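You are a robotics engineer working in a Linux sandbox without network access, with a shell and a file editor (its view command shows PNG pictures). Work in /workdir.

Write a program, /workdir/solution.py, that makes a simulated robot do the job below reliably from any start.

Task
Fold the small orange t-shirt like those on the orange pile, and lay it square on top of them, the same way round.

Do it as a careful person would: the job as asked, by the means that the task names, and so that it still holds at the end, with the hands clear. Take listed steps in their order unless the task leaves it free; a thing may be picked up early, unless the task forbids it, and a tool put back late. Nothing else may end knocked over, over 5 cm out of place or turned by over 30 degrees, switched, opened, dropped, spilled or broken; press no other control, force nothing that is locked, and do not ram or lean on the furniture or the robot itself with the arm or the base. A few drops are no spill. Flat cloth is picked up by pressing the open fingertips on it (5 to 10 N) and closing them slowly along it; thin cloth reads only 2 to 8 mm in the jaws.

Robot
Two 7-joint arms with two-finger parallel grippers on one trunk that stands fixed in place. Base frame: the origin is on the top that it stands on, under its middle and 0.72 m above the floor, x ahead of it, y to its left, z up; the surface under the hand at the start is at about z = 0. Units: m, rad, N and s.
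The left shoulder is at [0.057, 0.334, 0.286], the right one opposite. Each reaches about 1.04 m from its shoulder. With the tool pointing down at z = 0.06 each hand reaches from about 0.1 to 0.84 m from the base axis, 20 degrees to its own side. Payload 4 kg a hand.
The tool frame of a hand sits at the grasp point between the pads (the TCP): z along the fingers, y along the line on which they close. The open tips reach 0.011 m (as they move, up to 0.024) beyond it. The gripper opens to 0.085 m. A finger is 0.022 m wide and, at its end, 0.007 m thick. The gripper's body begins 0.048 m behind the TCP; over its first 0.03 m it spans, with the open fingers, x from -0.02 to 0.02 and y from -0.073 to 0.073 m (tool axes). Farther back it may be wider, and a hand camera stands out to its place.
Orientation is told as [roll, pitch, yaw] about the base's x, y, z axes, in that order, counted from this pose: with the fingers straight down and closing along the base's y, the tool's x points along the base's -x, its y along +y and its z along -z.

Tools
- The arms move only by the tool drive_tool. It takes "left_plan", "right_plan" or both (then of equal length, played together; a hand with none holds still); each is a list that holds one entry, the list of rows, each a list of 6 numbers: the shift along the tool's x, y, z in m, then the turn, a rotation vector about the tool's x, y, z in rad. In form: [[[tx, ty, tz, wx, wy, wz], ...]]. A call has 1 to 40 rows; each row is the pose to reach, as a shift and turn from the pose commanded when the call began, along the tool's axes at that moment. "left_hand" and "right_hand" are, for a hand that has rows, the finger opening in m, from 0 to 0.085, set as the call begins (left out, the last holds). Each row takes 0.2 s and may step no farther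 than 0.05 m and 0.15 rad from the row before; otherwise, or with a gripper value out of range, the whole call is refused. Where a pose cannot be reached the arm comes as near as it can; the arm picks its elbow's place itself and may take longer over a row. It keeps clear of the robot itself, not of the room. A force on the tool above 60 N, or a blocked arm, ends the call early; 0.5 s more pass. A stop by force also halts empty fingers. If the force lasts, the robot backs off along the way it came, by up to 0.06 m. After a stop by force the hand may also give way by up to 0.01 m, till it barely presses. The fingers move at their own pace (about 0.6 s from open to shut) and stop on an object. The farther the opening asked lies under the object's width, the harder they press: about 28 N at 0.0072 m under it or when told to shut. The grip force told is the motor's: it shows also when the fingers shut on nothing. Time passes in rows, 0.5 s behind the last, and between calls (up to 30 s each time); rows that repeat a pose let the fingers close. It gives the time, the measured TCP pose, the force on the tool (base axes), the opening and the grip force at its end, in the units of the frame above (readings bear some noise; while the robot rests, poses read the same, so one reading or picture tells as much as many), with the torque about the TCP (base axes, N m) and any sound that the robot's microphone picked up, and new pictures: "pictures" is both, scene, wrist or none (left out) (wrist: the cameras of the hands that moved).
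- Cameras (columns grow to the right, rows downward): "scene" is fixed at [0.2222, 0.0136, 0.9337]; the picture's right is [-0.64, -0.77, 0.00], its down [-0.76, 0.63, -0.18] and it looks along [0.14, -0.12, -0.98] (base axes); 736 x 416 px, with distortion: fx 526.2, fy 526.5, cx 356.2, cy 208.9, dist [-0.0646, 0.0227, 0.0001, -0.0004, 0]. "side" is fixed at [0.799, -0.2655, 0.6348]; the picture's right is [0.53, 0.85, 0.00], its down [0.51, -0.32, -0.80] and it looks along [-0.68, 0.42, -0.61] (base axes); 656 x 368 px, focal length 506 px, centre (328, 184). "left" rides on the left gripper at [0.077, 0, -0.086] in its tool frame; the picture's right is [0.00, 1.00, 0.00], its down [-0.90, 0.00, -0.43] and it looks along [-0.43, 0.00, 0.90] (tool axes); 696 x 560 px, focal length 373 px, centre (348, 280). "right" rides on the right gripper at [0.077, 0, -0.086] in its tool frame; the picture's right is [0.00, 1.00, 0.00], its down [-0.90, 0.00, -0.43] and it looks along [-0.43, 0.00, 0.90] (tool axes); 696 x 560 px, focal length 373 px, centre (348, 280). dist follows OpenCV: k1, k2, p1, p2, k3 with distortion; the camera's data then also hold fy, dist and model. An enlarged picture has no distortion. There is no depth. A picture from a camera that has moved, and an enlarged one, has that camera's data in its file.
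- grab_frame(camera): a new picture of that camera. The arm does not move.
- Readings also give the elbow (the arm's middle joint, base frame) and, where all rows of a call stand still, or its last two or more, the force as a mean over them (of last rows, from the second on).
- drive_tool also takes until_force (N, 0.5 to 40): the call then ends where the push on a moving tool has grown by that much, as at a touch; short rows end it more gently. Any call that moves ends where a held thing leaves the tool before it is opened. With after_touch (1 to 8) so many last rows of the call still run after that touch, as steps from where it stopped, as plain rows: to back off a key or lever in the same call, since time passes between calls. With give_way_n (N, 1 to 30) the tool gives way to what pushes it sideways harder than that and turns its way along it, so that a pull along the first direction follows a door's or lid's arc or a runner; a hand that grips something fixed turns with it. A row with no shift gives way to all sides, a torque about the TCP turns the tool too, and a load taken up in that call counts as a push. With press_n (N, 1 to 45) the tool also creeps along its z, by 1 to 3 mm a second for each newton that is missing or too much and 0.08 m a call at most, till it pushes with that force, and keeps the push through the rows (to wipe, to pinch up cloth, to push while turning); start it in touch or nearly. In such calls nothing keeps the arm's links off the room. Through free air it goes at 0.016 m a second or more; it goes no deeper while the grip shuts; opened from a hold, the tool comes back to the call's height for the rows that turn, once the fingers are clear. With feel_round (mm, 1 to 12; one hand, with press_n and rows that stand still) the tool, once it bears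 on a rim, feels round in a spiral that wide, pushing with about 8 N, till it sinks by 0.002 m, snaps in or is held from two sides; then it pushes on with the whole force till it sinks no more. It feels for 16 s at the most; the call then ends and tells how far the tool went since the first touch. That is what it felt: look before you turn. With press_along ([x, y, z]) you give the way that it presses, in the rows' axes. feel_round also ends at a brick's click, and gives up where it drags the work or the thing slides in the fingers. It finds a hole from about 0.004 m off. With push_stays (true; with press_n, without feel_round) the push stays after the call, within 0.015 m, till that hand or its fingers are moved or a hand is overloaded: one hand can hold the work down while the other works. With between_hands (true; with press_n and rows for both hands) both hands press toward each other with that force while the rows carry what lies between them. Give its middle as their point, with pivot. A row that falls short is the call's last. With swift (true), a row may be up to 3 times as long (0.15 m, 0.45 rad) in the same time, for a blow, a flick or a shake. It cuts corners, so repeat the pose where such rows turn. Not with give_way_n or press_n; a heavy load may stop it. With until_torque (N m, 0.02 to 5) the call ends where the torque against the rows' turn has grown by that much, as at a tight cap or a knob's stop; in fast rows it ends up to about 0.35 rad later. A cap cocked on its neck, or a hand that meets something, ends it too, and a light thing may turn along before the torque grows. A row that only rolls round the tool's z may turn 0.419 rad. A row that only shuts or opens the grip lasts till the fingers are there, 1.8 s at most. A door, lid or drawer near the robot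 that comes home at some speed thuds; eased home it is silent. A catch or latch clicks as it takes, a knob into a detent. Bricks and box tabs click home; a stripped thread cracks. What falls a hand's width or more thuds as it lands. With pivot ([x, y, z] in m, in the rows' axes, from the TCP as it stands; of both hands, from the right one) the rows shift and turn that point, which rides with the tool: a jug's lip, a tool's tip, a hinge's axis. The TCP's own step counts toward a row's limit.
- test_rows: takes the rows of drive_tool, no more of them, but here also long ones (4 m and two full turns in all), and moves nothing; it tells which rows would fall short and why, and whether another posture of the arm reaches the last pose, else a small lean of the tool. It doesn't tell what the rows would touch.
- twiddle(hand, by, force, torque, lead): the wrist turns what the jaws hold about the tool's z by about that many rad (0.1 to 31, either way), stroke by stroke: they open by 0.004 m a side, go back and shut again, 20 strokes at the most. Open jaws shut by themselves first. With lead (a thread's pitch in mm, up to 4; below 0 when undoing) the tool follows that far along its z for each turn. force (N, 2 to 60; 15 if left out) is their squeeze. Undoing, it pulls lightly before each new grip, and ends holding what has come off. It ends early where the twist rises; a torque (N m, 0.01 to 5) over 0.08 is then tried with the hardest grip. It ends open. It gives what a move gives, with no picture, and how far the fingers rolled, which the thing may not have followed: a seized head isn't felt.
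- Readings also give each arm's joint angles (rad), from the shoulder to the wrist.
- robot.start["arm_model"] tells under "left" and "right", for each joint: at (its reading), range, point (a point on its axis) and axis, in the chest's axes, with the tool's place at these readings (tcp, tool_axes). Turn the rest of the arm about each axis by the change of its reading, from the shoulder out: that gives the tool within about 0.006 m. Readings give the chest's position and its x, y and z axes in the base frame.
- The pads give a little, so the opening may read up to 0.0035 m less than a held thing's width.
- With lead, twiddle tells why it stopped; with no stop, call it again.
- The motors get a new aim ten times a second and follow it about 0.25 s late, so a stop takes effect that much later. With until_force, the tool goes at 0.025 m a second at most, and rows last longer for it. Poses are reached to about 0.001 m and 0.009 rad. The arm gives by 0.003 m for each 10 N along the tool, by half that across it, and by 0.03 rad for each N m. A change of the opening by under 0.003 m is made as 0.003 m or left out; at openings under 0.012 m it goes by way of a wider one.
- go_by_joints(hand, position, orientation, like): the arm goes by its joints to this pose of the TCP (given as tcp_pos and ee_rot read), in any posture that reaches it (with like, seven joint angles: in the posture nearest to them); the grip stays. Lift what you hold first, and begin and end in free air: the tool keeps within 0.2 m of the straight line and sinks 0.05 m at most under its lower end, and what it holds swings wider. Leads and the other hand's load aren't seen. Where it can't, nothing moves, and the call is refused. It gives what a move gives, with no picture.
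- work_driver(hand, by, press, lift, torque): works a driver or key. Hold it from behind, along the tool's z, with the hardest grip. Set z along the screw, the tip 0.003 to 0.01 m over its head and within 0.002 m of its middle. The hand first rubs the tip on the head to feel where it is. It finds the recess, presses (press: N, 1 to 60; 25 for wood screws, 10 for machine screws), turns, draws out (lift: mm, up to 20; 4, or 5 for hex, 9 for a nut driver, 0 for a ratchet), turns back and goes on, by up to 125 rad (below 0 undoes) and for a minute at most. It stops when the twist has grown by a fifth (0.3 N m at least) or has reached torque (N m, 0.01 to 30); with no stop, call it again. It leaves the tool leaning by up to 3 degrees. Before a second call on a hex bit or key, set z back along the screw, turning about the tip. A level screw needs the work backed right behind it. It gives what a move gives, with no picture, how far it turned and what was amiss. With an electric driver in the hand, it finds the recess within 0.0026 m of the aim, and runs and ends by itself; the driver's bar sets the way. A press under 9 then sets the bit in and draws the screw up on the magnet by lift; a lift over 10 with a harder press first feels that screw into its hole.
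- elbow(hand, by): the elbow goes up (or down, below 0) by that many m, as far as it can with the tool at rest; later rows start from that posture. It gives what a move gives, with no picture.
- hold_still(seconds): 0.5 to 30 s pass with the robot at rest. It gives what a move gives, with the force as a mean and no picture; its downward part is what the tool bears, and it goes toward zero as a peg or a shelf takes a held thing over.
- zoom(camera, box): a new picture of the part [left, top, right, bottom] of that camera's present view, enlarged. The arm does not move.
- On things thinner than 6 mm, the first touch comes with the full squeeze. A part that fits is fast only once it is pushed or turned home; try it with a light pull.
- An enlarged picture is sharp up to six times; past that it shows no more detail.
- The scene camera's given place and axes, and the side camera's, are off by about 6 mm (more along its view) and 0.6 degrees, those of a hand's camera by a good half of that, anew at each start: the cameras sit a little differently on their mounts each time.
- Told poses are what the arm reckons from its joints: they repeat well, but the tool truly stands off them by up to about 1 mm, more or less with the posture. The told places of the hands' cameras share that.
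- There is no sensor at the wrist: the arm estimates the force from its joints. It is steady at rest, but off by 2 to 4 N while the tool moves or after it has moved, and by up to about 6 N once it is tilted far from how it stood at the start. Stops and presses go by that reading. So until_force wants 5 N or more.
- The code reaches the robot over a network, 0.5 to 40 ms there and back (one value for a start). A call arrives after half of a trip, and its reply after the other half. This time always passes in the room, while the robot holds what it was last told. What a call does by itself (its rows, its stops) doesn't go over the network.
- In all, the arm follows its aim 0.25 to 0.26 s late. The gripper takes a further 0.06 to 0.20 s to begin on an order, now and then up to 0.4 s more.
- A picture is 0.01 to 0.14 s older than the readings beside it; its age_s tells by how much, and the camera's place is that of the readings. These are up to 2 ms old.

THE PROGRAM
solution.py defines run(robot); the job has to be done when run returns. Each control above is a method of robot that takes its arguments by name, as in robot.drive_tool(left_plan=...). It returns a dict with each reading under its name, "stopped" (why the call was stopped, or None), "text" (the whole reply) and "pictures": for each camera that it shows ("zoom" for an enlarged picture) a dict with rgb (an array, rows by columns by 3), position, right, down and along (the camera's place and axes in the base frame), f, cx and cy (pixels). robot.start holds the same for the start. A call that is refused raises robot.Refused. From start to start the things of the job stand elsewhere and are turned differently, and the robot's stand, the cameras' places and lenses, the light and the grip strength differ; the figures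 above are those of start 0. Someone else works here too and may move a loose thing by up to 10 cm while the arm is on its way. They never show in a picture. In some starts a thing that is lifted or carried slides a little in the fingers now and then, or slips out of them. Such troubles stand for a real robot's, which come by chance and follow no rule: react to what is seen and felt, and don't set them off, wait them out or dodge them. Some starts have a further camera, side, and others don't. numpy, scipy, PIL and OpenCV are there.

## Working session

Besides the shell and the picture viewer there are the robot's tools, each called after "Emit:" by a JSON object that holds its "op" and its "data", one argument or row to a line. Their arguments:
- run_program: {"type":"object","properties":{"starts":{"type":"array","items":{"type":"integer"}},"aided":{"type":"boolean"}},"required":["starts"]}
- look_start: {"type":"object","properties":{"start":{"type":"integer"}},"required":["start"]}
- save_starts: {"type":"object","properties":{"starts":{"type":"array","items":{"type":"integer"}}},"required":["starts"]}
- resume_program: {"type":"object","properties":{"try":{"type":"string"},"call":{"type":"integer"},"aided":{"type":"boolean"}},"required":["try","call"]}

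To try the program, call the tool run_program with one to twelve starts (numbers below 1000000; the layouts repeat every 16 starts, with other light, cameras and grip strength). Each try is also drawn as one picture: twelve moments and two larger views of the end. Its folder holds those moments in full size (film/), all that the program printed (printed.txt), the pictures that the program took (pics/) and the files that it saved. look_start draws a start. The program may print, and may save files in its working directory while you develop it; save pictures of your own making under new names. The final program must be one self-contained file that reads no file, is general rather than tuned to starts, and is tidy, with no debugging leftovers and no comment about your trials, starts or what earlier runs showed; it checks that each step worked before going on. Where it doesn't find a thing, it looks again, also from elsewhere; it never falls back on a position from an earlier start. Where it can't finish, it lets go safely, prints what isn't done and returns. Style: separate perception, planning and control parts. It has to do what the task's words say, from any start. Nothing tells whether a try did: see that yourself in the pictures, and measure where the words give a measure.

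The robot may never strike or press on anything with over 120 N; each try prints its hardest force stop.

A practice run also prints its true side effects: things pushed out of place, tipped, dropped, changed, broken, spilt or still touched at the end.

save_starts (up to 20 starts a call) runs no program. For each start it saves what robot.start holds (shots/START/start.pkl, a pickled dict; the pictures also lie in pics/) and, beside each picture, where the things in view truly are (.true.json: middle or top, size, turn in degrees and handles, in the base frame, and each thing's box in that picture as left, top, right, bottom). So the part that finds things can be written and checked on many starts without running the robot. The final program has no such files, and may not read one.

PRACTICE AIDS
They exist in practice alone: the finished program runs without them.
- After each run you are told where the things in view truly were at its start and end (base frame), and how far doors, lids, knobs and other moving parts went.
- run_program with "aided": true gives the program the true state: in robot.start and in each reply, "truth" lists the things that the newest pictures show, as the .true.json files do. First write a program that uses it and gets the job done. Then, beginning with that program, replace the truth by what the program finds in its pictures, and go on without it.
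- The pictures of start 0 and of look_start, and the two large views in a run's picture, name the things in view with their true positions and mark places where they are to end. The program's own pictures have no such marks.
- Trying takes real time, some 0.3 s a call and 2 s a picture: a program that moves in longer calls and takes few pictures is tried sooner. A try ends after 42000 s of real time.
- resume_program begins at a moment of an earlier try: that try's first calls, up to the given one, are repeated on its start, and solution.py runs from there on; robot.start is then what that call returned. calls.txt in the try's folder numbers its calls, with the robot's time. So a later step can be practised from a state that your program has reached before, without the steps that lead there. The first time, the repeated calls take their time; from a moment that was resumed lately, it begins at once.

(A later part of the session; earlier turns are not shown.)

```bash
cd /workdir/dev; cat s1_geo.py s2_see.py
```

```text
"""Folds the loose t-shirt like those on the pile and lays it on top of them.

The shirt is lifted and laid out until it lies flat on its face. Its sides are then folded in, its hem is
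brought up to its shoulders, and the packet is turned over onto the pile. Every step begins with a fresh
look, and the look decides which step comes next.
"""
import itertools
from collections import namedtuple
from functools import partial

import cv2
import numpy as np
from scipy import ndimage
from scipy.spatial.transform import Rotation

HANDS = ("left", "right")
OTHER = {"left": "right", "right": "left"}
TOOL_DOWN = np.diag([-1.0, 1.0, -1.0])
TIP = 0.024          # how far the shut fingertips reach beyond the TCP
MIRROR = np.array([-1.0, 1.0])


class Setback(Exception):
    """A step did not go as planned; the job goes on from a fresh look."""


# =========================================================================== geometry

def norm(v):
    return np.linalg.norm(v, axis=-1)


def unit(v):
    return np.asarray(v, float) / max(np.linalg.norm(v), 1e-9)


def heading(angle):
    return np.stack([np.cos(angle), np.sin(angle)], -1)


def angle_of(v):
    return np.arctan2(v[..., 1], v[..., 0])


def left_of(v):
    return np.array([-v[1], v[0]])


def wrap(angle):
    return (angle + np.pi) % (2 * np.pi) - np.pi


def excess(value, limit):
    return np.maximum(0, value - limit)


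def at_height(xy, z):
    xy = np.asarray(xy)[..., :2]
    return np.concatenate([xy, np.full(xy.shape[:-1] + (1,), z)], -1)


def evenly(polygon, spacing):
    """Points at even distances round a closed polygon."""
    closed = np.vstack([polygon, polygon[:1]])
    run = np.r_[0, np.cumsum(norm(np.diff(closed, axis=0)))]
    at = np.linspace(0, run[-1], max(8, int(run[-1] / spacing)), endpoint=False)
    return np.stack([np.interp(at, run, closed[:, i]) for i in (0, 1)], 1)


def disc(radius, spacing):
    """Points of a grid that fill a disc round the origin."""
    steps = np.arange(-int(radius / spacing), int(radius / spacing) + 1) * spacing
    points = np.array(list(itertools.product(steps, steps)))
    return points[norm(points) <= radius]


def sample(field, cells):
    """Values of a grid at places given in (row, column)."""
    flat = cells.astype(np.float32).reshape(-1, 2)
    grid = np.resize(flat, ((len(flat) + 1023) // 1024, 1024, 2))
    values = cv2.remap(field, grid[..., 1], grid[..., 0], cv2.INTER_LINEAR, borderMode=cv2.BORDER_REPLICATE)
    return values.ravel()[:len(flat)].reshape(cells.shape[:-1])


def behind_balls(origin, rays, centres, radii):
    """Which unit rays from the origin meet one of the balls."""
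    away = norm(centres - origin)
    apart = away > radii + 0.015
    limits = np.sqrt(away[apart] ** 2 - radii[apart] ** 2)
    return (rays @ (centres[apart] - origin).T > limits).any(-1)


class Frame:
    """A place and a turn on the table. On a shirt, x runs across it and y from its collar toward its hem."""

    def __init__(self, origin, angle):
        self.origin, self.angle = np.asarray(origin, float), float(angle)
        self.axes = heading(np.array([angle, angle + np.pi / 2]))

    def place(self, points):
        return np.asarray(points) @ self.axes + self.origin

    def local(self, points):
        return (np.asarray(points) - self.origin) @ self.axes.T


class Way:
    """A pose of the fingertips. At yaw 0 the fingers close along y and the camera stands out to -x;
    `lean` is the level direction toward which the fingers point, with the angle as its length.
    `step` is the longest row on the way to this pose."""

    def __init__(self, xy, z, yaw, lean=(0.0, 0.0), step=0.045):
        self.tip, self.yaw = np.array([xy[0], xy[1], z], float), float(yaw)
        self.lean, self.step = np.asarray(lean, float), step

    @classmethod
    def of_tool(cls, tcp, axes):
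        fingers = axes[:, 2]
        lean = unit(fingers[:2]) * np.arccos(np.clip(-fingers[2], -1, 1))
        upright = Rotation.from_rotvec([lean[1], -lean[0], 0]).as_matrix().T @ axes
        tip = tcp + TIP * fingers
        return cls(tip, tip[2], angle_of(-upright[:2, 0]), lean)

    def but(self, xy=None, z=None, yaw=None, lean=None, step=None):
        return Way(self.tip if xy is None else xy, self.tip[2] if z is None else z,
                   self.yaw if yaw is None else yaw, self.lean if lean is None else lean, step or self.step)

    def toward(self, other, share):
        tip = self.tip + share * (other.tip - self.tip)
        return Way(tip, tip[2], self.yaw + share * (other.yaw - self.yaw),
                   self.lean + share * (other.lean - self.lean))

    def rows_to(self, other):
        lean, spin = norm(other.lean - self.lean), abs(other.yaw - self.yaw)
        shift = norm(other.tip - self.tip) + TIP * lean
        turn = np.hypot(spin, lean) + 0.3 * min(lean, spin)
        return max(1, int(np.ceil(max(shift / other.step, turn / 0.14))))


def tool_poses(ways):
    """TCP positions and tool axes of a list of poses."""
    lean = np.array([[w.lean[1], -w.lean[0], 0.0] for w in ways])
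    spin = np.array([[0.0, 0.0, w.yaw] for w in ways])
    axes = (Rotation.from_rotvec(lean) * Rotation.from_rotvec(spin)).as_matrix() @ TOOL_DOWN
    return np.array([w.tip for w in ways]) - TIP * axes[:, :, 2], axes


def in_rows(routes):
    """Cuts routes of equal length, each beginning with its starting pose, into rows played together."""
    rows = {hand: [] for hand in routes}
    for k in range(1, len(next(iter(routes.values())))):
        count = max(route[k - 1].rows_to(route[k]) for route in routes.values())
        for hand, route in routes.items():
            rows[hand] += [route[k - 1].toward(route[k], (i + 1) / count) for i in range(count)]
    return rows


def fingertip_drop(opening):
    """How much less far the fingertips reach at this opening than when shut."""
    swing = (opening / 2 - 0.0053) / 0.057
    return 0.057 * (1 - np.sqrt(1 - swing ** 2))


class Shape:
    """A region of the plane given by its outline, with its signed distance (below 0 inside)."""
    CELL = 0.002

    def __init__(self, outline):
        outline = np.asarray(outline, float)
        area = cv2.contourArea(outline.astype(np.float32), oriented=True)
        self.outline, self.area = (outline, area) if area > 0 else (outline[::-1], -area)
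        self.corner = outline.min(0) - 0.1
        mask = np.zeros(((outline.max(0) + 0.1 - self.corner) / self.CELL).astype(int), np.uint8)
        cv2.fillPoly(mask, [np.round((outline - self.corner)[:, ::-1] / self.CELL * 16).astype(np.int32)], 1, shift=4)
        self.middle = self.corner + np.argwhere(mask).mean(0) * self.CELL
        field = ndimage.distance_transform_edt(1 - mask) - ndimage.distance_transform_edt(mask)
        self.field = (ndimage.gaussian_filter(field - 0.5 * np.sign(field) + 0.5, 0.7) * self.CELL).astype(np.float32)

    def distance(self, points):
        return sample(self.field, (np.asarray(points) - self.corner) / self.CELL)

    def sides(self, tolerance, hull=False):
        """The outline as straight pieces (start, end), counter-clockwise."""
        points = self.outline.astype(np.float32)
        points = cv2.approxPolyDP(cv2.convexHull(points) if hull else points, tolerance, True)[:, 0].astype(float)
        return list(zip(points, np.roll(points, -1, 0)))

    def tips(self):
        """The corners that stand out: (point, outward direction, sharpness from 0.5 to 1)."""
        edge, ring = evenly(self.outline, 0.004), heading(np.linspace(0, 2 * np.pi, 48, endpoint=False))
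        outside = np.mean([np.clip(0.5 + self.distance(edge[:, None] + r * ring) / 0.008, 0, 1)
                           for r in (0.02, 0.035, 0.05)], 0)
        sharpness = outside.mean(1)
        peaks = (sharpness == ndimage.maximum_filter1d(sharpness, 21, mode="wrap")) & (sharpness > 0.52)
        return [(edge[i], unit(outside[i] @ ring), sharpness[i]) for i in np.flatnonzero(peaks)]


# =========================================================================== perception: pictures

UNSEEN, THING, TABLE, CLOTH, WHITE = range(5)
CELL, MAP_CORNER, MAP_SIZE = 0.002, np.array([-0.4, -0.9]), (650, 900)
MAP = (MAP_CORNER + CELL * np.moveaxis(np.indices(MAP_SIZE), 0, -1)).astype(np.float32)


def distance_to(mask):
    """How many cells each cell lies from the mask."""
    return cv2.distanceTransform((~mask).astype(np.uint8), cv2.DIST_L2, 5)


def map_mask(polygon):
    mask = np.zeros(MAP_SIZE, np.uint8)
    cv2.fillPoly(mask, [np.round((polygon - MAP_CORNER)[:, ::-1] / CELL).astype(np.int32)], 1)
    return mask > 0


def label_pixels(rgb, hidden):
    """Sorts pixels by how their colour differs from the table's, which is the cool one in the picture."""
    colour = cv2.GaussianBlur(rgb.astype(np.float32), (0, 0), 0.8) + 4
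    red, yellow = np.moveaxis(np.log(colour[..., :2] / colour[..., 1:]), -1, 0)
    warmth = cv2.GaussianBlur(red + yellow, (0, 0), 1.5)
    cool = (warmth < 0.3) & (colour[..., 1] > 40) & ~hidden
    if cool.sum() < 2000:
        return np.full(hidden.shape, UNSEEN, np.uint8)
    red, yellow = red - np.percentile(red[cool], 35), yellow - np.median(yellow[cool])
    parts = ndimage.label(ndimage.binary_opening((red > 0.53) & (yellow > 0.3) & ~hidden))[0]
    core, around = np.zeros_like(hidden), np.zeros_like(hidden)
    for index in np.flatnonzero(np.bincount(parts.ravel())[1:] > 300) + 1:
        part = parts == index
        ring = (np.abs(distance_to(part) - 18) < 12) & (parts == 0) & ~hidden
        if 0.58 < red[part].mean() < 0.97 and cool[ring].sum() > 0.45 * ring.sum() + 100:
            core, around = core | part, around | (ring & cool)
    if not core.any():
        return np.full(hidden.shape, UNSEEN, np.uint8)
    table, away = np.median(colour[around], 0), distance_to(core)
    white = (colour[..., 0] > max(0.85 * np.median(colour[core][:, 0]), 1.35 * table[0])) & (yellow < 0.33)
    white = ndimage.binary_opening(white & (red > np.median(red[around]) + 0.1))
    labels = np.full(hidden.shape, THING, np.uint8)
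    labels[(warmth < np.median(warmth[around]) + 0.11) & (colour[..., 1] > 0.35 * table[1])] = TABLE
    labels[white & (away < 20)] = WHITE
    labels[(red > np.median(red[core]) - 0.26) & (yellow > 0.25) & (away < 4)] = CLOTH
    labels[hidden] = UNSEEN
    return labels


class View:
    """One picture with its pixels labelled; what the robot itself hides counts as unseen."""

    def __init__(self, picture, centres, radii):
        self.picture, self.position = picture, np.array(picture["position"], float)
        self.axes = np.array([picture[name] for name in ("right", "down", "along")], float)
        rows, columns = picture["rgb"].shape[:2]
        v, u = np.mgrid[1.5:rows:4, 1.5:columns:4]
        rays = at_height(np.stack([u - picture["cx"], v - picture["cy"]], -1), picture["f"]) @ self.axes
        hidden = behind_balls(self.position, rays / norm(rays)[..., None], centres, radii)
        self.labels = label_pixels(picture["rgb"], np.kron(hidden, np.ones((4, 4)))[:rows, :columns] > 0)

    def labels_at(self, points, z):
        """The labels of a grid of points on the level at this height."""
        picture = self.picture
        seen = (at_height(points, z) - self.position) @ self.axes.T
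        depth = np.maximum(seen[..., 2], 1e-3)
        x, y = np.clip(seen[..., 0] / depth, -1.2, 1.2), np.clip(seen[..., 1] / depth, -1.2, 1.2)
        if picture.get("dist") is not None:
            k1, k2, p1, p2, k3 = (list(picture["dist"]) + [0.0] * 5)[:5]
            r = x * x + y * y
            radial = 1 + r * (k1 + r * (k2 + r * k3))
            x, y = (x * radial + 2 * p1 * x * y + p2 * (r + 2 * x * x),
                    y * radial + p1 * (r + 2 * y * y) + 2 * p2 * x * y)
        u = np.where(seen[..., 2] > 0.02, picture["cx"] + picture["f"] * x, -9)
        v = picture["cy"] + picture.get("fy", picture["f"]) * y
        return cv2.remap(self.labels, u.astype(np.float32), v.astype(np.float32), cv2.INTER_NEAREST)

    def onto_level(self, points, z):
        """Where points are seen to lie on the level at this height."""
        rays = points - self.position
        return (self.position + rays * (z - self.position[2]) / rays[..., 2:])[..., :2]


def from_above(views, z=0.004, pile=None):
    """A map of labels from some views, the first ones counting first. The pile's cloth is left out."""
    labels = np.zeros(MAP_SIZE, np.uint8)
    for view in views:
        seen = view.labels_at(MAP, z)
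        if pile is not None:
            rim = pile.box.rim(0.012)
            shadow = np.vstack([rim, view.onto_level(at_height(rim, pile.top), z)]).astype(np.float32)
            seen[map_mask(cv2.convexHull(shadow)[:, 0]) & (seen >= CLOTH)] = THING
        labels = np.where(labels == UNSEEN, seen, labels)
    return labels


class Patch:
    """A piece of orange cloth on a map: its shape, where it runs out of sight and where its print shows."""

    def __init__(self, cells, labels):
        self.shape = Shape(MAP_CORNER + CELL * cells)
        self.cut = MAP_CORNER + CELL * cells[distance_to(labels == UNSEEN)[tuple(cells.T)] < 3]
        self.whole = len(self.cut) < 4
        inside = map_mask(self.shape.outline)
        marks, count = ndimage.label(inside & (labels != CLOTH) & (labels != UNSEEN))
        white = ndimage.sum(labels == WHITE, marks, np.arange(1, count + 1)) * CELL ** 2
        shows = count > 0 and white.max() > 1e-4
        self.print_at = MAP[marks == 1 + np.argmax(white)].mean(0).astype(float) if shows else None


def patches_on(labels, parted=False):
    """The pieces of cloth on a map, the largest first. With `parted`, those that only touch count as two."""
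    cloth = labels == CLOTH
    near_print = distance_to((labels == WHITE) & (distance_to(cloth) < 3)) < 18
    closed = distance_to(distance_to(cloth) > 18) > 18
    mask = ndimage.binary_opening(ndimage.binary_fill_holes(cloth | (closed & near_print)), iterations=2)
    if parted:
        cores = ndimage.label(distance_to(~mask) > 0.06 / CELL)[0]
        nearest = cores[tuple(ndimage.distance_transform_edt(cores == 0, return_indices=True)[1])]
        mask &= ndimage.maximum_filter(nearest, 3) == ndimage.minimum_filter(nearest, 3)
    outlines = cv2.findContours(mask.astype(np.uint8), cv2.RETR_EXTERNAL, cv2.CHAIN_APPROX_NONE)[0]
    outlines = sorted(outlines, key=cv2.contourArea, reverse=True)[:4]
    return [Patch(o[:, 0, ::-1], labels) for o in outlines if cv2.contourArea(o) * CELL ** 2 > 0.004]


class TableTop:
    """Where the table is known to be free, but for the shirt itself."""

    def __init__(self):
        self.bare, self.free = np.zeros(MAP_SIZE, bool), np.zeros(MAP_SIZE, bool)
        self.to_rim = self.to_things = None

    def update(self, labels, shirt=None):
        free = labels == TABLE
        self.bare |= cv2.medianBlur(free.astype(np.uint8), 9) > 0
        if shirt is not None:
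            free |= distance_to(map_mask(shirt.shape.outline)) < 6
        self.free = np.where(labels == UNSEEN, self.free, free)
        outlines = cv2.findContours(self.bare.astype(np.uint8), cv2.RETR_EXTERNAL, cv2.CHAIN_APPROX_SIMPLE)[0]
        top = np.zeros(MAP_SIZE, np.uint8)
        if outlines:
            cv2.fillConvexPoly(top, cv2.convexHull(max(outlines, key=cv2.contourArea)), 1)
        smooth = (cv2.medianBlur(self.free.astype(np.uint8), 9) & top) > 0
        self.to_rim = (distance_to(~smooth) - distance_to(smooth)) * np.float32(CELL)
        self.to_things = distance_to(~smooth & (distance_to(top == 0) > 10)) * np.float32(CELL)

    def room(self, points):
        """How far points are from anything else and from the table's edge; below 0 where it is not free."""
        return sample(self.to_rim, (np.asarray(points) - MAP_CORNER) / CELL)

    def clearance(self, points):
        """How far points are from the other things on the table."""
        return sample(self.to_things, (np.asarray(points) - MAP_CORNER) / CELL)


# =========================================================================== perception: folded shirts

class Box:
    """The rectangle that a folded shirt fills. Its frame lies at the middle of the collar end."""
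    COLLAR = 0.012       # how far the collar's tips stand out of that end

    def __init__(self, shape, angle):
        edge = evenly(shape.outline, 0.003)
        directions = angle_of(np.roll(edge, -6, 0) - np.roll(edge, 6, 0))
        for window in (0.35, 0.2, 0.12, 0.12):
            off = wrap(4 * (directions - angle)) / 4
            angle += np.average(off, weights=np.exp(-(off / window) ** 2) + 1e-9)
        frame, steps = Frame(shape.middle, angle), np.arange(-0.32, 0.32, 0.001)
        inside = shape.distance(frame.place(np.stack(np.meshgrid(steps, steps, indexing="ij"), -1))) < 0
        (left, right), (top, bottom) = self.usual_ends(inside.T, steps), self.usual_ends(inside, steps)
        self.frame = Frame(frame.place([(left + right) / 2, top - self.COLLAR]), angle)
        self.width, self.length = right - left, bottom - top + self.COLLAR
        self.middle = self.frame.place([0, self.length / 2])
        self.inside = evenly(self.rim(-0.022), 0.005)
        self.filled = float(np.mean(shape.distance(evenly(self.rim(-0.018), 0.005)) < 0))
        self.sticks_out = float(self.beyond(edge).max())

    @staticmethod
    def usual_ends(lines, steps):
        lines = lines[lines.sum(1) > 0.6 * np.percentile(lines.sum(1)[lines.any(1)], 70)]
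        return np.median(steps[lines.argmax(1)]), np.median(steps[::-1][lines[:, ::-1].argmax(1)])

    def rim(self, margin=0.0):
        x = self.width / 2 + margin
        top = -margin + (self.COLLAR if margin < 0 else 0)
        return self.frame.place([[-x, top], [x, top], [x, self.length + margin], [-x, self.length + margin]])

    def beyond(self, points):
        """How far points lie outside."""
        half = np.array([self.width, self.length]) / 2
        return (np.abs(self.frame.local(points) - [0, half[1]]) - half).max(-1)


def folded_box(patch):
    """The box of a folded shirt whose print shows, or None if the patch is no such thing."""
    if patch.print_at is None:
        return None
    corners = cv2.boxPoints(cv2.minAreaRect(patch.shape.outline.astype(np.float32))).astype(float)
    along = max(corners[1] - corners[0], corners[2] - corners[1], key=norm)
    along *= np.sign(along @ (patch.print_at - patch.shape.middle)) or 1
    box = Box(patch.shape, angle_of(along) - np.pi / 2)
    return box if box.filled > 0.85 and box.sticks_out < 0.04 and box.length < 0.32 else None


class Pile:
    """The pile of folded shirts, measured from two views taken side by side."""

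    def __init__(self, views, near):
        prints = [self.patch(view, 0.0, near).print_at for view in views]
        if any(point is None for point in prints):
            raise Setback("the print on the pile does not show")
        slopes = [(view.position[:2] - point) / view.position[2] for view, point in zip(views, prints)]
        apart = slopes[0] - slopes[1]
        self.top = float(np.clip((prints[1] - prints[0]) @ apart / (apart @ apart), 0.01, 0.2))
        self.print_at = prints[0] + self.top * slopes[0]
        self.seen = self.patch(views[0], self.top - 0.01, near)
        self.box = folded_box(self.seen)

    @staticmethod
    def patch(view, z, near):
        found = [p for p in patches_on(from_above([view], z), parted=True) if norm(p.shape.middle - near) < 0.2]
        if not found:
            raise Setback("the pile is not where it was")
        return min(found, key=lambda p: norm(p.shape.middle - near) + (p.print_at is None))


# =========================================================================== perception: the loose shirt

# The shirt's pattern, in m: across from its middle, and down from the collar's tips.
HALF_PATTERN = [(0.0, 0.016), (0.03, 0.012), (0.052, 0.0), (0.066, 0.011), (0.155, 0.049), (0.2, 0.069),
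                (0.25, 0.1), (0.2, 0.184), (0.16, 0.172), (0.157, 0.433)]
PATTERN = np.array(HALF_PATTERN + [(-x, y) for x, y in HALF_PATTERN[:0:-1]])
LENGTH, HALF_WIDTH = 0.433, 0.158
PRINT_AT = np.array([0.0, 0.145])
FLAT = Shape(PATTERN)
RIM = evenly(FLAT.outline, 0.005)
COLLAR_RIM = RIM[(np.abs(RIM[:, 0]) < 0.1) & (RIM[:, 1] < 0.1)]
HEM_RIM = RIM[RIM[:, 1] > LENGTH - 0.06]
BODY_RIM = RIM[(np.abs(RIM[:, 0]) < 0.13) | (RIM[:, 1] > 0.2)]


def fitted(shape, rim, frame, reach=0.012):
    """The frame, near the given one, in which these points of a rim lie best on the outline."""
    for scale in np.geomspace(reach, 0.005, 8):
        points = frame.place(rim)
        slope = np.stack([shape.distance(points + d) - shape.distance(points - d) for d in 0.002 * np.eye(2)], 1) / 0.004
        middle, off = points.mean(0), shape.distance(points)
        lever = (points - middle)[:, ::-1] * MIRROR
        weights = 1 / (1 + (off / scale) ** 2)
        rates = np.column_stack([slope, (lever * slope).sum(1)]) * weights[:, None]
        step = np.linalg.solve(rates.T @ rates + np.diag([0.3, 0.3, 0.003]), -rates.T @ (off * weights))
        frame = Frame(Frame(middle + step[:2], step[2]).place(frame.origin - middle), frame.angle + step[2])
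    return frame


def agreement(shape, points, tolerance):
    """The share of the points that lie on the outline."""
    return np.exp(-(shape.distance(points) / tolerance) ** 2).mean(-1)


def onto_outline(shape, point, direction, reach):
    """Where a line that comes from outside along this direction meets the outline near the point, or None."""
    line = point + np.outer(np.arange(-reach, reach, 0.001), direction)
    inside = shape.distance(line) < 0
    return line[np.argmax(inside)] if inside.any() and not inside[0] else None


# A part of the shirt that shows in its outline: how sure that is, the pattern's frame there, and two spots by which
# to take it, on the table and on the pattern.
Part = namedtuple("Part", "score frame spots points")


def find_collar(shape):
    """The collar with the shoulders on either side of it."""
    edge = evenly(shape.outline, 0.004)
    before, after = np.roll(edge, 14, 0), np.roll(edge, -14, 0)
    frames = [Frame((a + b) / 2, angle_of(b - a)) for a, b in zip(before, after)]
    rough = agreement(shape, np.array([frame.place(COLLAR_RIM - [0, 0.003]) for frame in frames]), 0.007)
    peaks = np.flatnonzero(rough == ndimage.maximum_filter1d(rough, 15, mode="wrap"))
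    found = []
    for i, squeeze in itertools.product(peaks[np.argsort(-rough[peaks])][:6], ([1.0, 1.0], [0.88, 1.0])):
        rim = COLLAR_RIM * squeeze
        frame = fitted(shape, rim, frames[i], 0.007)
        notch, *tips = shape.distance(frame.place(np.array([[0, 0.008], [-0.05, 0.008], [0.05, 0.008]]) * squeeze))
        score = squeeze[0] * agreement(shape, frame.place(rim), 0.004) * np.clip((notch - max(tips)) / 0.007, 0, 1)
        shoulders = [shoulder_spot(shape, frame, side) for side in (-1, 1)]
        if all(shoulders):
            spots, points = (np.array(part) for part in zip(*shoulders))
            found.append(Part(score * np.interp(np.abs(points[:, 0]).mean(), (0.08, 0.13), (0.6, 1)), frame, spots, points))
    return max(found, key=lambda part: part.score, default=Part(0.0, None, None, None))


def shoulder_spot(shape, frame, side):
    """The spot just inside a shoulder's edge, as far from the collar as that edge runs true; and its pattern point."""
    found = []
    for x in np.arange(0.08, 0.165, 0.01):
        point = np.array([side * x, np.interp(x, *np.transpose(HALF_PATTERN[:6]))])
        edge = onto_outline(shape, frame.place(point), frame.axes[1], 0.008 + 0.3 * (x - 0.06))
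        if edge is None:
            break
        found.append((edge + 0.009 * frame.axes[1], point + [0, 0.009]))
    return found[max(0, len(found) - 3)] if found else None


def find_hem(shape):
    """The hem with its two corners."""
    found = []
    for (a, _, _), (b, _, _) in itertools.permutations(shape.tips(), 2):
        frame = Frame(Frame((a + b) / 2, angle_of(b - a)).place([0, -LENGTH]), angle_of(b - a))
        if abs(norm(b - a) - 2 * HALF_WIDTH + 0.01) < 0.035 and frame.local(shape.middle)[1] < LENGTH - 0.08:
            frame = fitted(shape, HEM_RIM, frame)
            points = np.array([[-1], [1]]) * [HALF_WIDTH - 0.014, 0] + [0, LENGTH - 0.008]
            corners = [corner_spot(shape, frame, point) for point in points]
            score = agreement(shape, frame.place(HEM_RIM), 0.012) * min(fit for _, fit in corners)
            found.append(Part(score, frame, np.array([spot for spot, _ in corners]), points))
    return max(found, key=lambda part: part.score, default=Part(0.0, None, None, None))


def corner_spot(shape, frame, point):
    """Where a point of the pattern lies when the rim near it is fitted by itself, and how well that fits."""
    rim = RIM[norm(RIM - point) < 0.05]
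    frame = fitted(shape, rim, frame, 0.02)
    return frame.place(point), agreement(shape, frame.place(rim), 0.006)


def body_frame(shape, parts):
    """The frame in which the shirt's body fits its outline best, and how far that outline is off."""
    frames = [fitted(shape, BODY_RIM, part.frame, 0.02) for part in parts if part.score > 0.2]
    found = [(frame, np.percentile(np.abs(shape.distance(frame.place(BODY_RIM))), 93)) for frame in frames]
    return min(found, key=lambda fit: fit[1], default=(None, np.inf))


def sleeve_end(shape, frame, side):
    """The point of a sleeve that lies farthest out, in the shirt's frame."""
    edge = frame.local(shape.outline)
    edge = edge[edge[:, 1] < 0.22]
    return edge[np.argmax(side * edge[:, 0] - 0.15 * np.abs(edge[:, 1] - 0.08))]


def half_folded(shape, angle, side, crease):
    """For a shirt with this side folded in: its frame, and its crease's distance from the middle as a line over y."""
    rim = BODY_RIM[side * BODY_RIM[:, 0] < 0.06]
    frame = fitted(shape, rim, Frame(Frame(shape.middle, angle).place([0.04 * side, -0.21]), angle), 0.025)
    heights = np.linspace(0.07, 0.39, 7)
    edge = [onto_outline(shape, frame.place([side * crease, y]), -side * frame.axes[0], 0.028) for y in heights]
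    if agreement(shape, frame.place(rim), 0.012) < 0.65 or any(point is None for point in edge):
        return None
    return frame, np.polyfit(heights, np.abs(frame.local(edge)[:, 0]), 1)


def end_points(shape, box, margin):
    """Two points on the end of a folded shirt that is away from its collar, this far from its sides; in the box's frame."""
    points = []
    for side in (-1, 1):
        rim = onto_outline(shape, box.frame.place([side * box.width / 2, box.length - 0.04]), -side * box.frame.axes[0], 0.03)
        x = (side * box.width / 2 if rim is None else box.frame.local(rim)[0]) - side * margin
        end = onto_outline(shape, box.frame.place([x, box.length]), -box.frame.axes[1], 0.04)
        points.append([x, box.length if end is None else box.frame.local(end)[1]])
    return np.array(points)
```

```bash
cd /workdir/dev; cat wrap.py c1.py fakerun.py lib.py ed.py data.py show.py op.py t23.py t24.py; cat sim.py
```

```text
# ---- development logging
import pickle, time, traceback
def _log(kind, **data):
    with open("log.pkl", "ab") as f:
        pickle.dump({"kind": kind, **data}, f)
def _pic(p):
    return {**{k: v for k, v in p.items() if k != "rgb"}, "jpg": cv2.imencode(".jpg", np.ascontiguousarray(p["rgb"][..., ::-1]), [1, 95])[1]}
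def _way(w):
    return np.r_[w.tip, w.yaw, w.lean]
class _Robot:
    def __init__(self, robot):
        self.robot, self.start, self.Refused, self.n, self.truth, self.film = robot, robot.start, robot.Refused, 0, robot.start.get("truth"), False
    def __getattr__(self, name):
        def call(**k):
            if self.film and name == "drive_tool" and "pictures" not in k and len((k.get("left_plan") or k["right_plan"])[0]) > 8:
                k["pictures"] = "both"
            try:
                r = getattr(self.robot, name)(**k)
            except self.Refused as e:
                _log("refused", name=name, text=str(e), args=k)
                raise
            self.n += 1
            self.truth = r.get("truth") or self.truth
            _log("call", name=name, n=self.n, args=k, r={a: b for a, b in r.items() if a not in ("pictures", "text")},
                 pics={c: _pic(p) for c, p in (r.get("pictures") or {}).items()})
            return r
        return call
def run(robot):
    t0 = time.time()
    robot = _Robot(robot)
    _log("start", r={a: b for a, b in robot.start.items() if a not in ("pictures", "text")})
    if not robot.start["pictures"]:
        robot.start = {**robot.start, "pictures": {**robot.grab_frame(camera="scene")["pictures"]}}
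    job = Job(robot)
    decide, carry_out, measure, take_off, names = job.next_step, job.hands.carry_out, job.measure_pile, job.take_off_pile, []
    def seen(outline, print_at=None, whole=True):
        _log("seen", n=robot.n, outline=outline, print_at=print_at, whole=whole, truth=robot.truth, angle=job.angle,
             free=np.packbits(job.table.to_rim > 0), t=job.hands.reading["time_s"], clock=time.time() - t0)
    def spy_step(patch):
        t = time.process_time()
        seen(patch.shape.outline, patch.print_at, patch.whole)
        name, plan = decide(patch)
        names.append(job.holds[-1] if name == LAY_OUT else name)
        print("#" + names[-1])
        _log("plan", name=name, short=names[-1], cost=plan.cost, cpu=time.process_time() - t, refused=job.refused,
             routes={h: np.array([_way(w) for w in [plan.pinch[h]] + plan.carry[h]]) for h in plan.pinch})
        return name, plan
    def spy_take_off():
        seen(job.pile.box.rim())
        _log("plan", name="off", short="off", routes={})
        take_off()
    def spy_carry(plan):
        robot.film = True
        try:
            carry_out(plan)
        finally:
            robot.film = False
    def spy_pile(spot):
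        p = measure(spot)
        _log("pile", n=robot.n, top=p.top, print_at=p.print_at, outline=p.seen.shape.outline, truth=robot.truth,
             box=p.box and (p.box.frame.origin, p.box.frame.angle, p.box.width, p.box.length, p.box.sticks_out))
        return p
    job.next_step, job.hands.carry_out, job.measure_pile, job.take_off_pile = spy_step, spy_carry, spy_pile, spy_take_off
    import io, contextlib
    out = io.StringIO()
    with contextlib.redirect_stdout(out):
        try:
            configure(job, int(round(robot.start["left_tcp_pos"][0] * 1e4)) + int(round(robot.start["right_tcp_pos"][2] * 1e4)))
            for k in range(CAP):
                late = time.time() - t0 - 60 * MINUTES
                if late > 0 and (job.angle is None or job.on_pile or late > 1200):
                    if not job.on_pile:
                        patch = job.find_shirt()
                        seen(patch.shape.outline, patch.print_at, patch.whole)
                    break
                try:
                    if job.step():
                        print("DONE")
                        if late > -60 * AGAIN:
                            break
                except (Setback, robot.Refused) as trouble:
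                    _log("setback", text=str(trouble), n=robot.n)
                    print("setback:", trouble)
        except Exception:
            print("EXC", traceback.format_exc()[-400:])
    _log("end", text=out.getvalue())
    lines = [l for l in out.getvalue().splitlines() if l not in (LAY_OUT, FOLD_SIDE, FOLD_HEM, TRANSFER)]
    for a, b in ((FOLD_SIDE, "S"), (FOLD_HEM, "H"), (TRANSFER, "T"), ("#", ""), ("setback: the", "!"), ("take it off the pile", "off"),
                 ("on the pile: print", "p"), ("mm from the one below, overhang", "o")):
        lines = [l.replace(a, b) for l in lines]
    print(" | ".join(lines)[-600:])
CAP, MINUTES, AGAIN = 22, 120, 45
def configure(job, key):
    variant = {7601: "two", 8252: "flip", 8284: "one", 7373: "two", 7809: "flip", 6362: "one", 8382: "two", 6963: "flip",
               6641: "two", 6872: "two", 7700: "two", 8814: "two"}.get(key, "two")
    Folder.FLIP, Folder.SINGLE = variant == "flip", variant == "one"
    if Folder.SINGLE:
        Folder.ONE_HAND = 0.0
    job.SHAKE = key in (7601, 8284, 7809, 8382, 6872, 7700)
    print(variant + " shake" * job.SHAKE)
import sys,os; sys.path.insert(0,'/workdir/dev')
import sim
n=int(sys.argv[1]); os.makedirs(f'/tmp/fr{n}',exist_ok=True); os.chdir(f'/tmp/fr{n}')
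if os.path.exists('log.pkl'): os.remove('log.pkl')
G={}; exec(compile(open('/workdir/solution.py').read(),'solution','exec'),G)
r=sim.Sim(n); r.single=True
ns=G['Job'].next_step
def spy(self,patch):
    name,plan=ns(self,patch); r.single=name=='lay it out'; return name,plan
G['Job'].next_step=spy
G['CAP']=int(sys.argv[2]); G['AGAIN']=1e4; G['run'](r); print(n,r.t,r.warn[:4])
import sys; sys.path.insert(0,'/workdir/dev')
from viz import *
from rl import load
import time, json
for _f in ('s1_geo','s2_see','s3_arm','s4_plan','s5_act'):
    exec(compile(open(f'/workdir/dev/{_f}.py').read(),_f,'exec'))
def start(n): return pickle.load(open(f'/workdir/shots/{n}/start.pkl','rb'))
def truth(n):
    T={}
    for f in glob.glob(f'/workdir/shots/{n}/pics/*.true.json'):
        for t in json.load(open(f))['things']: T[(t['name'],tuple(t['centre']))]=t
    return list(T.values())
PAL=np.array([[0,0,0],[128,128,128],[200,170,60],[0,120,255],[255,255,255]],np.uint8)
def labim(view): return (0.5*PAL[view.labels]+0.5*view.picture['rgb'][...,::-1]).astype('u1')
def sub(f,*pairs):
    s=open(f).read()
    for a,b in zip(pairs[::2],pairs[1::2]):
        assert s.count(a)==1,(f,a,s.count(a)); s=s.replace(a,b)
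    open(f,'w').write(s)
def swap(f,a,b,new):
    s=open(f).read(); i=s.index(a); j=s.index(b,i+1) if b else len(s); open(f,'w').write(s[:i]+new+s[j:])
from show import *
from types import SimpleNamespace as NS
def states(pats):
    out=[]
    for pat in pats:
        for d in sorted(glob.glob(f'/workdir/runs/{pat}'),key=lambda d:(d.split('_')[0],int(d.split('start')[-1]))):
            try: S,L=steps(d)
            except FileNotFoundError: continue
            for k,s in enumerate(S):
                T=[t for t in s['truth'] or [] if 'small' in t['name']]
                s.update(id=f"{d.split('start')[-1]}.{k}",run=d,k=k,P=np.array(T[0]['own_corners']+[T[0]['neck']]) if T else None,open=T[0].get('lies_open') if T else None)
                s['patch']=NS(shape=Shape(s['outline']),print_at=s['print_at']); out.append(s)
    return out
"""show.py out dirs...: one row a run, one tile a step (outline on a rectified picture, with the plan)"""
from lib import *
def unpic(p): return {**p,'rgb':cv2.imdecode(p['jpg'],1)[...,::-1]}
def steps(d):
    L=load(d); out=[]; pics=[]
    for e in L:
        if e['kind']=='call':
            for c,p in e['pics'].items():
                if c in HANDS: pics.append(p)
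            if out and 'name' in out[-1]: out[-1].setdefault('calls',[]).append(e)
        if e['kind']=='seen': out.append({**e,'pics':pics[-3:]})
        if e['kind']=='plan': out[-1].update(e)
        if e['kind']=='setback' and out: out[-1]['setback']=e['text']
    return out,L
def tile(s,label,res=0.0028,size=(0.64,0.64),plan=True):
    o=s['outline']; c=(o.min(0)+o.max(0))/2
    best=min(s['pics'][::-1],key=lambda p:-np.mean([(u>0)&(u<696)&(v>0)&(v<560) for u,v in [proj(p,at_height(o,0))]])-0.3*(p is s['pics'][-1])*0+0.02*(s['pics'][::-1].index(p) if False else [id(q) for q in s['pics'][::-1]].index(id(p))))
    im=top(unpic(best),s.get('truth') if plan else None,c,size,res,label=label); H,W=im.shape[:2]
    px=lambda p:np.stack([W/2-(np.asarray(p)[...,1]-c[1])/res,H/2-(np.asarray(p)[...,0]-c[0])/res],-1).astype('i4')
    if plan:
        cv2.polylines(im,[px(o)],True,(255,255,0),1)
        for h,rt in s.get('routes',{}).items():
            col=(0,255,0) if h=='left' else (255,0,255); cv2.polylines(im,[px(rt[:,:2])],False,col,1); cv2.circle(im,tuple(px(rt[0,:2]).tolist()),4,col,-1)
    return im
if __name__=='__main__':
    rows=[]
    for d in sys.argv[1:]:
        S,L=steps(d); n=d.split('start')[-1][-6:]
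        rows.append([tile(s,f"{n}.{k} {s.get('short',s.get('name','')).replace('fold ','').replace('the ','').replace('lay it ','')[:8]}{' !' if 'setback' in s else ''}") for k,s in enumerate(S)])
    C=min(8,max(map(len,rows))); ims=[]
    for r in rows: ims+=r+[r[0]*0]*(-len(r)%C)
    grid(ims,C,'/workdir/m.png')
"""op.py dir step [cams]: the pictures and readings of one step"""
from show import *
d,k=sys.argv[1],int(sys.argv[2]); cams=sys.argv[3].split(',') if len(sys.argv)>3 else None
S,L=steps(d); s=S[k]; ims=[]
for e in s['calls']:
    r=e['r']; 
    if '-q' not in sys.argv: print(e['n'],e['name'][:5],round(r['time_s'],1),r['stopped'] or '',*[f"{h[0]} {np.round(r[h+'_tcp_pos'],3)} w{r[h+'_width']*1000:.1f} F{r[h+'_wrist_force'][2]:.0f}" for h in HANDS])
    for c,p in e['pics'].items():
        if cams and c not in cams: continue
        im=cv2.imdecode(p['jpg'],1); im=cv2.resize(im,None,fx=400/im.shape[1],fy=400/im.shape[1],interpolation=cv2.INTER_AREA); cv2.putText(im,f"{e['n']} {c}",(3,15),0,.5,(0,255,255),1); ims.append(im)
grid(ims[:20],4,'/workdir/m.png')
from t22 import *
from show import steps
def real(n):
    """job with the true table map of a logged run where there is one"""
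    r,job=setup(n); d=f'/workdir/runs/009_start{n}'
    S=steps(d)[0] if os.path.exists(d) else []
    if S:
        free=np.unpackbits(S[-1]['free'])[:650*900].reshape(650,900)>0; job.table.__init__(); job.table.update(np.where(free,TABLE,THING))
    return r,job
def why(P,routes,joints):
    st=[P.leaning(dict(zip(routes,ways)),k==0) for k,ways in enumerate(zip(*routes.values()))]
    st=P.rising(st[0])[::-1]+st+P.rising(st[-1]); routes={h:[s[h] for s in st] for h in routes}; rows=in_rows({h:r[:1]+r for h,r in routes.items()}); ch=[]
    for h in HANDS:
        o=P.options(h,rows[h],joints[h]); ch.append(o); txt=[]
        for flip in (0,np.pi):
            fl=[w.but(yaw=w.yaw+flip) for w in rows[h]]; q=P.arms[h].postures(fl[0])
            if len(q):
                tr,c=P.arms[h].follow(q,fl); e=P.posture_cost(h,tr)[0]; i=np.argmin(c+e); lim=P.arms[h].limits; room=np.minimum(tr[i]-lim[:,0],lim[:,1]-tr[i]); k,j=np.unravel_index(np.argmin(room),room.shape)
                txt.append(f"{c[i]:.1f}+{e[i]:.1f}+{P.clutter(fl):.1f} q{j+1}:{room.min():.2f}@{k}/{len(fl)}")
        print('   ',h,len(o),txt)
    if all(ch):
        c,g=min(((a[0]+b[0]+crowding(least_gap(*a[3],*b[3]).min()),least_gap(*a[3],*b[3])) for a,b in itertools.product(*ch)),key=lambda x:x[0]); print('    pair %.1f gap %.3f@%d'%(c,g.min(),2*g.argmin()),'lean',[np.round([norm(w.lean) for w in r],1).tolist()[2::3] for r in routes.values()])
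if __name__=='__main__':
    for n,a,o in ((0,0,(.26,-.26)),(0,180,(.28,.24)),(9,0,(.22,-.26)),(2,90,(.52,.1))):
        r,job=real(n); F=job.folder; f=Frame(o,np.radians(a)); pk=Frame(f.place([0,2*F.length]),f.angle+np.pi)
        pl=[F.side(f,np.array([SLEEVE,SIDE_HEM])*s,F.crease) for s in (1,MIRROR)]+[F.chest(f,ACROSS+[0,.024])]
        print(n,a,[p and round(p.cost,1) for p in pl])
        best=job.planner.best; job.planner.best=lambda c,j:[why(job.planner,x.routes,j) for x in c] and None
        F.transfer(pk,F.length,ACROSS+[0,F.length-.008])
    ims=[]
    for n in (15,9,2,5):
        r,job=real(n); im=np.repeat((job.table.to_rim>0)[...,None]*np.uint8(160),3,2); px=lambda p:((np.asarray(p)[...,:2]-MAP_CORNER)/CELL)[...,::-1].astype('i4')
        cv2.polylines(im,[px(job.pile.box.rim())],True,(0,0,255),2); cv2.circle(im,tuple(px(job.pile.box.frame.origin).tolist()),6,(0,0,255),-1)
        for g in np.arange(-.8,.9,.2): cv2.line(im,*map(tuple,px([[g,-.9],[g,.9]]).tolist()),(0,90,0)); cv2.line(im,*map(tuple,px([[-.4,g],[.9,g]]).tolist()),(0,90,0))
        for s in (1,-1): cv2.circle(im,tuple(px([.057,s*.334]).tolist()),20,(255,0,0),2)
        ims.append(cv2.resize(np.ascontiguousarray(im[::-1,::-1][100:600,100:800]),None,fx=.6,fy=.6))
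    grid(ims,4,'/workdir/m.png')
from t23 import *
for n in map(int,sys.argv[1:]):
    r,job=real(n); Folder.ONE_HAND=100
    for flip,single in ((0,0),(0,1)):
        Folder.FLIP,Folder.SINGLE=flip,single; Folder.ONE_HAND=0 if single else 100; t=time.time(); S=sorted(job.folder.sites(),key=lambda s:s.cost)
        print(n,'one' if single else 'two','%.0fs'%(time.time()-t),len(S),*[f"{np.degrees(s.frame.angle):.0f}°{np.round(s.frame.origin,2)} {s.cost:.1f};" for s in S[:6]],flush=True)
"""dry run with a rough cloth (projective dynamics, no self-collision) and flat-shaded pictures"""
from lib import *
import scipy.sparse as sp, scipy.sparse.linalg as sl, os
from scipy.spatial import Delaunay
class Cloth:
    def __init__(s,c,rng):
        P=np.vstack([PATTERN,[p for p in evenly(PATTERN,0.024) if norm(PATTERN-p).min()>0.012],[p for p in (disc(.36,.024)+[0,.21]) if FLAT.distance(p)<-0.012]])
        T=Delaunay(P).simplices; T=T[FLAT.distance(P[T].mean(1))<-0.002]; s.P,s.T=P,T
        E={}
        for t in T:
            for k in range(3): E.setdefault(tuple(sorted((t[k],t[(k+1)%3]))),[]).append(t[(k+2)%3])
        e=np.array(list(E)); n=len(P); s.l=norm(P[e[:,0]]-P[e[:,1]])
        s.D=sp.csr_matrix((np.tile([1.,-1],len(e)),(np.repeat(np.arange(len(e)),2),e.ravel())),(len(e),n)); s.Dt=s.D.T.tocsr()
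        B=[]
        for (a,b),o in E.items():
            if len(o)==2:
                i=[a,b]+o; w=np.linalg.svd(np.vstack([P[i].T,np.ones(4)]))[2][-1]; r=np.zeros(n); r[i]=w; B.append(r)
        B=sp.csr_matrix(np.array(B)); s.k=60.; s.A=(sp.eye(n)+s.k*s.Dt@s.D+0.8*B.T@B).tocsc()
        s.pins={}; s.fac(); s.order=np.zeros(n); s.t=0; s.bed=lambda x:0*x[:,0]
        q=Frame((0,0),rng.uniform(0,6.3)).place(P-[0,.21]); s.x=np.c_[q[:,0]*.3+.03*np.sin(q[:,1]*25)+c[0],.04*np.sin(q[:,0]*30)+c[1],q[:,1]+.3]; s.v=0*s.x
        for _ in range(250): s.step({})
        s.x[:,:2]+=c-s.x[:,:2].mean(0)
    def fac(s):
        w=np.zeros(len(s.P))
        for i,_ in s.pins.values(): w[i]=300
        s.w=w; s.lu=sl.splu((s.A+sp.diags(w)).tocsc())
    def step(s,tips,dt=0.02):
        y=s.x+s.v*dt*0.8-[0,0,9.8*dt*dt]; x=s.x+s.v*dt*0.5; goal=0*x; bed=s.bed(s.x); f=getattr(s,'f',0*x)
        for h,(i,off) in s.pins.items(): goal[i]=tips[h][0]+off@tips[h][1].T
        for _ in range(6):
            d=s.D@x; d*=(s.l/np.maximum(norm(d),1e-6))[:,None]
            x=s.lu.solve(y+f+s.k*(s.Dt@d)+s.w[:,None]*goal)
            f[:,2]=np.maximum(0,f[:,2]+1.5*(bed-x[:,2])); f[:,:2]+=1.5*(s.x-x)[:,:2]; f[:,:2]*=np.minimum(1,0.7*f[:,2]/(norm(f[:,:2])+1e-9))[:,None]
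        s.f=f; s.v=(x-s.x)/dt; s.x=x; s.t+=dt; up=x[:,2]>bed+0.02; s.order[up]=s.t
class Refused(Exception): pass
class Sim:
    Refused=Refused
    def __init__(s,n,seed=0):
        s.start=start(n); T=truth(n); s.T=T; s.rng=np.random.default_rng(n+100*seed); s.pl=Planner(s.start,None); s.arms=s.pl.arms
        s.q={h:np.array(s.start[h+'_joint angles']) for h in HANDS}; s.w=dict.fromkeys(HANDS,0.085); s.t=0; s.n=n; s.warn=[]
        s.cmd={h:tuple(x[0] for x in s.arms[h].forward(s.q[h][None])[:2]) for h in HANDS}
        g=lambda k:[t for t in T if k in t['name']]
        s.cloth=Cloth(np.array(g('small')[0]['centre'][:2]),s.rng)
        lay=n%16; s.tab=Frame({2:(-.05,.1),6:(-.05,.05),14:(-.05,.05),8:(0,.1),9:(-.1,0),15:(-.15,.15)}.get(lay,(0,0)),0)
        if lay==5: s.tab=Frame(np.array([0.449,-0.40])-Frame((0,0),-2.356).place([.265,.4]),-2.356)
        s.piles=[]
        for t in sorted(g('folded'),key=lambda t:t['centre'][2]):
            a=np.radians(t['yaw']); a=a if left_of(heading(a))@s.tab.axes[0]>0 else a+np.pi
            s.piles.append(Frame(Frame(t['centre'][:2],a).place([0,-.1145]),a))
        s.cloth.bed=lambda x:0.042*np.clip(1-(np.abs(s.piles[-1].local(x[:,:2])-[0,.1145])-[.1,.12]).max(1)/.02,0,1)
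        s.things=[(Frame(s.tab.place([.435,-.4]),s.tab.angle),(.095,.125),.04,(150,145,130)),(Frame(s.tab.place([.265,.4]),s.tab.angle),(.021,.067),.03,(190,140,72))]
        if os.environ.get('FLAT'):
            c=s.cloth; P=c.P-[0,.21]; n_=heading(s.rng.uniform(0,6.3)); P=P-2*np.maximum(0,P@n_-0.08)[:,None]*n_
            c.x=at_height(Frame((.3,-.08) if lay==5 else (.33+s.tab.origin[0]*.6,-.05+s.tab.origin[1]),s.rng.uniform(0,6.3)).place(.8*(P-P.mean(0))*[s.rng.choice([-1,1]),1]),0.); c.v*=0
        s.start['pictures']={c:s.render(p) for c,p in s.start['pictures'].items()}
    def render(s,p):
        p={k:v for k,v in p.items() if k not in('dist','fy')}; H,W=p['rgb'].shape[:2]; im=np.zeros((H,W,3),'u1'); im[:]=(130,110,55)
        def poly(P,col):
            u,v=proj(p,P)
            if u.min()>-9000 and np.abs([u,v]).max()<2e4: cv2.fillPoly(im,[np.round(np.c_[u,v]*4).astype('i4')],col,shift=2)
        for x in np.arange(-.1,.57,.068):
            for y in np.arange(-.53,.64,.118): poly(at_height(s.tab.place([[x,y],[x+.068,y],[x+.068,y+.118],[x,y+.118]]),0),(135,160,155))
        for f,(a,b),z,col in s.things: poly(at_height(f.place([[-a,-b],[a,-b],[a,b],[-a,b]]),z),col)
        K=[([[0,0],[sx*.032,0],[0,sy*.042]],(250,245,230) if sx*sy>0 else (90,120,140)) for sx in(1,-1) for sy in(1,-1)]
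        half=HALF_PATTERN[:4]+[(.0945,.022),(.0945,.229)]
        for f,z in zip(s.piles,(.02,.042)):
            poly(at_height(f.place(half+[(-x,y) for x,y in half[::-1]]),z),(225,120,55))
            for k,col in K: poly(at_height(f.place(k+PRINT_AT),z),col)
        c=s.cloth; X=c.x.copy(); X[:,2]=np.maximum(X[:,2],c.bed(X))+0.004+0.015*(c.bed(X)>.03)
        for t in c.T[np.argsort(c.order[c.T].mean(1)+100*excess((c.x[:,2]-c.bed(X))[c.T].mean(1),0.02))]:
            m=c.P[t].mean(0)-PRINT_AT; col=(225,120,55); cr=lambda A:left_of((A[1]-A[0])[:2])@(A[2]-A[0])[:2]
            if abs(m[0])/.036+abs(m[1])/.046<1 and cr(X[t])*cr(c.P[t])<0: col=(250,245,230) if m[0]*m[1]>0 else (90,120,140)
            poly(X[t],col)
        return {**p,'rgb':im}
    def cam(s,h):
        p,R=s.cmd[h]; A=EYE_AXES/norm(EYE_AXES)[:,None]@R.T
        return s.render(dict(rgb=np.zeros((560,696,3)),position=p+R@EYE,right=A[0],down=A[1],along=A[2],f=373,cx=348,cy=280))
    def reply(s,pics=()):
        r={'stopped':None,'time_s':s.t,'text':'','pictures':{h:s.cam(h) for h in pics}}
        for h in HANDS:
            p,R=s.cmd[h]; r[h+'_tcp_pos']=p.tolist(); r[h+'_ee_rot']=Rotation.from_matrix(R@TOOL_DOWN).as_euler('xyz').tolist(); r[h+'_joint angles']=s.q[h].tolist()
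            r[h+'_width']=0.004 if h in s.cloth.pins else s.w[h]; r[h+'_wrist_force']=[0,0,8.]
        return r
    def tips(s): return {h:(p+R[:,2]*TIP,R) for h,(p,R) in s.cmd.items()}
    def check(s):
        g=least_gap(*s.arms['left'].body(s.q['left']),*s.arms['right'].body(s.q['right']))
        if g<0: s.warn.append(f'collide {g:.3f}')
    def drive_tool(s,**k):
        P={h:np.array(k[h+'_plan'][0]) for h in HANDS if h+'_plan' in k}; c0=dict(s.cmd); c=s.cloth
        for h in P:
            w=k.get(h+'_hand',s.w[h]); tip,R=s.tips()[h]
            if w>0.01 and h in c.pins: del c.pins[h]; c.fac()
            if w==0 and s.w[h]>0:
                d=norm(c.x[:,:2]-tip[:2]); i=[]
                for j in np.argsort(d):
                    if d[j]<0.022 and not(i and s.single) and all(norm(c.P[j]-c.P[o])>0.035 for o in i): i.append(j)
                if i: c.pins[h]=(np.array(i),np.c_[c.x[i,:2]-tip[:2],np.zeros(len(i))]@R); c.fac()
            s.w[h]=w; X=np.vstack([np.zeros(6),P[h]]); Rr=Rotation.from_rotvec(X[:,3:])
            assert len(P[h])<=40 and norm(np.diff(X[:,:3],axis=0)).max()<=(0.15 if k.get('swift') else 0.05) and (Rr[:-1].inv()*Rr[1:]).magnitude().max()<=0.15,'row too long'
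        for i in range(len(next(iter(P.values())))):
            bad=False; t0=s.tips()
            for h in P:
                p=c0[h][0]+c0[h][1]@P[h][i,:3]; R=c0[h][1]@Rotation.from_rotvec(P[h][i,3:]).as_matrix()
                q,m=s.arms[h].solve(s.q[h][None],p,R,5); s.q[h]=q[0]; s.cmd[h]=(p,R)
                if m[0]>0.005: s.warn.append(f'short {h} {p.round(2)}'); bad=True; s.cmd[h]=tuple(x[0] for x in s.arms[h].forward(q)[:2])
            s.check(); s.t+=0.2; t1=s.tips()
            if c.pins or np.abs(c.v).max()>0.02:
                for a in np.arange(1,11)/10: c.step({h:(t0[h][0]+a*(t1[h][0]-t0[h][0]),t1[h][1]) for h in HANDS})
            if bad: break
        s.t+=0.5; return s.reply(P if k.get('pictures') else ())
    def go_by_joints(s,hand,position,orientation,like):
        s.cmd[hand]=(np.array(position),Rotation.from_euler('xyz',orientation).as_matrix()@TOOL_DOWN); q0=s.q[hand]; s.t+=1+3*np.abs(like-q0).max()
        for a in np.linspace(0,1,12): s.q[hand]=q0+a*(like-q0); s.check()
        return s.reply()
if __name__=='__main__':
    import lib; lib.CREEP=-0.008
    import io,contextlib,traceback
    for n in map(int,sys.argv[2:]):
        t=time.time(); r=Sim(n); job=Job(r); job.STEPS=int(sys.argv[1]);  ims=[]; ns=job.next_step
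        def spy(patch):
            t1=time.time(); name,plan=ns(patch); pickle.dump(patch.shape.outline,open(f'/tmp/o_{n}_{len(ims)}.pkl','wb')); r.single=name=='lay it out'; im=np.repeat((job.table.to_rim>0)[...,None]*np.uint8(160),3,2); px=lambda p:((np.asarray(p)[...,:2]-MAP_CORNER)/CELL)[...,::-1].astype('i4')
            cv2.fillPoly(im,[px(patch.shape.outline)],(0,120,255)); cv2.polylines(im,[px(job.pile.box.rim())],True,(0,0,255),2)
            if patch.print_at is not None: cv2.circle(im,tuple(px(patch.print_at).tolist()),9,(255,255,255),-1)
            for h,rt in {h:[plan.pinch[h]]+plan.carry[h] for h in plan.pinch}.items():
                col=(0,255,0) if h=='left' else (255,0,0); cv2.polylines(im,[px([w.tip for w in rt])],False,col,3); cv2.circle(im,tuple(px(rt[0].tip).tolist()),7,col,-1)
            im=cv2.resize(np.ascontiguousarray(im[::-1,::-1][130:530,170:720]),None,fx=.36,fy=.36,interpolation=cv2.INTER_AREA)
            cv2.putText(im,f'{n} {name[-10:]} {plan.cost:.1f} {time.time()-t1:.0f}s',(2,140),0,.4,(0,255,255),1); ims.append(im); return name,plan
        job.next_step=spy; out=io.StringIO()
        with contextlib.redirect_stdout(out):
            try: ok=job.run()
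            except Exception: ok='EXC '+traceback.format_exc()[-700:]
        L=out.getvalue().splitlines()
        print(n,ok,f'sim {r.t:.0f} cpu {time.time()-t:.0f}',' '.join(l if l.startswith(('setback','on the')) else l.split()[-1] for l in L),job.holds,r.warn[:3],flush=True)
        if ims: grid(ims,job.STEPS,f'/tmp/sim_{n}.png')
```

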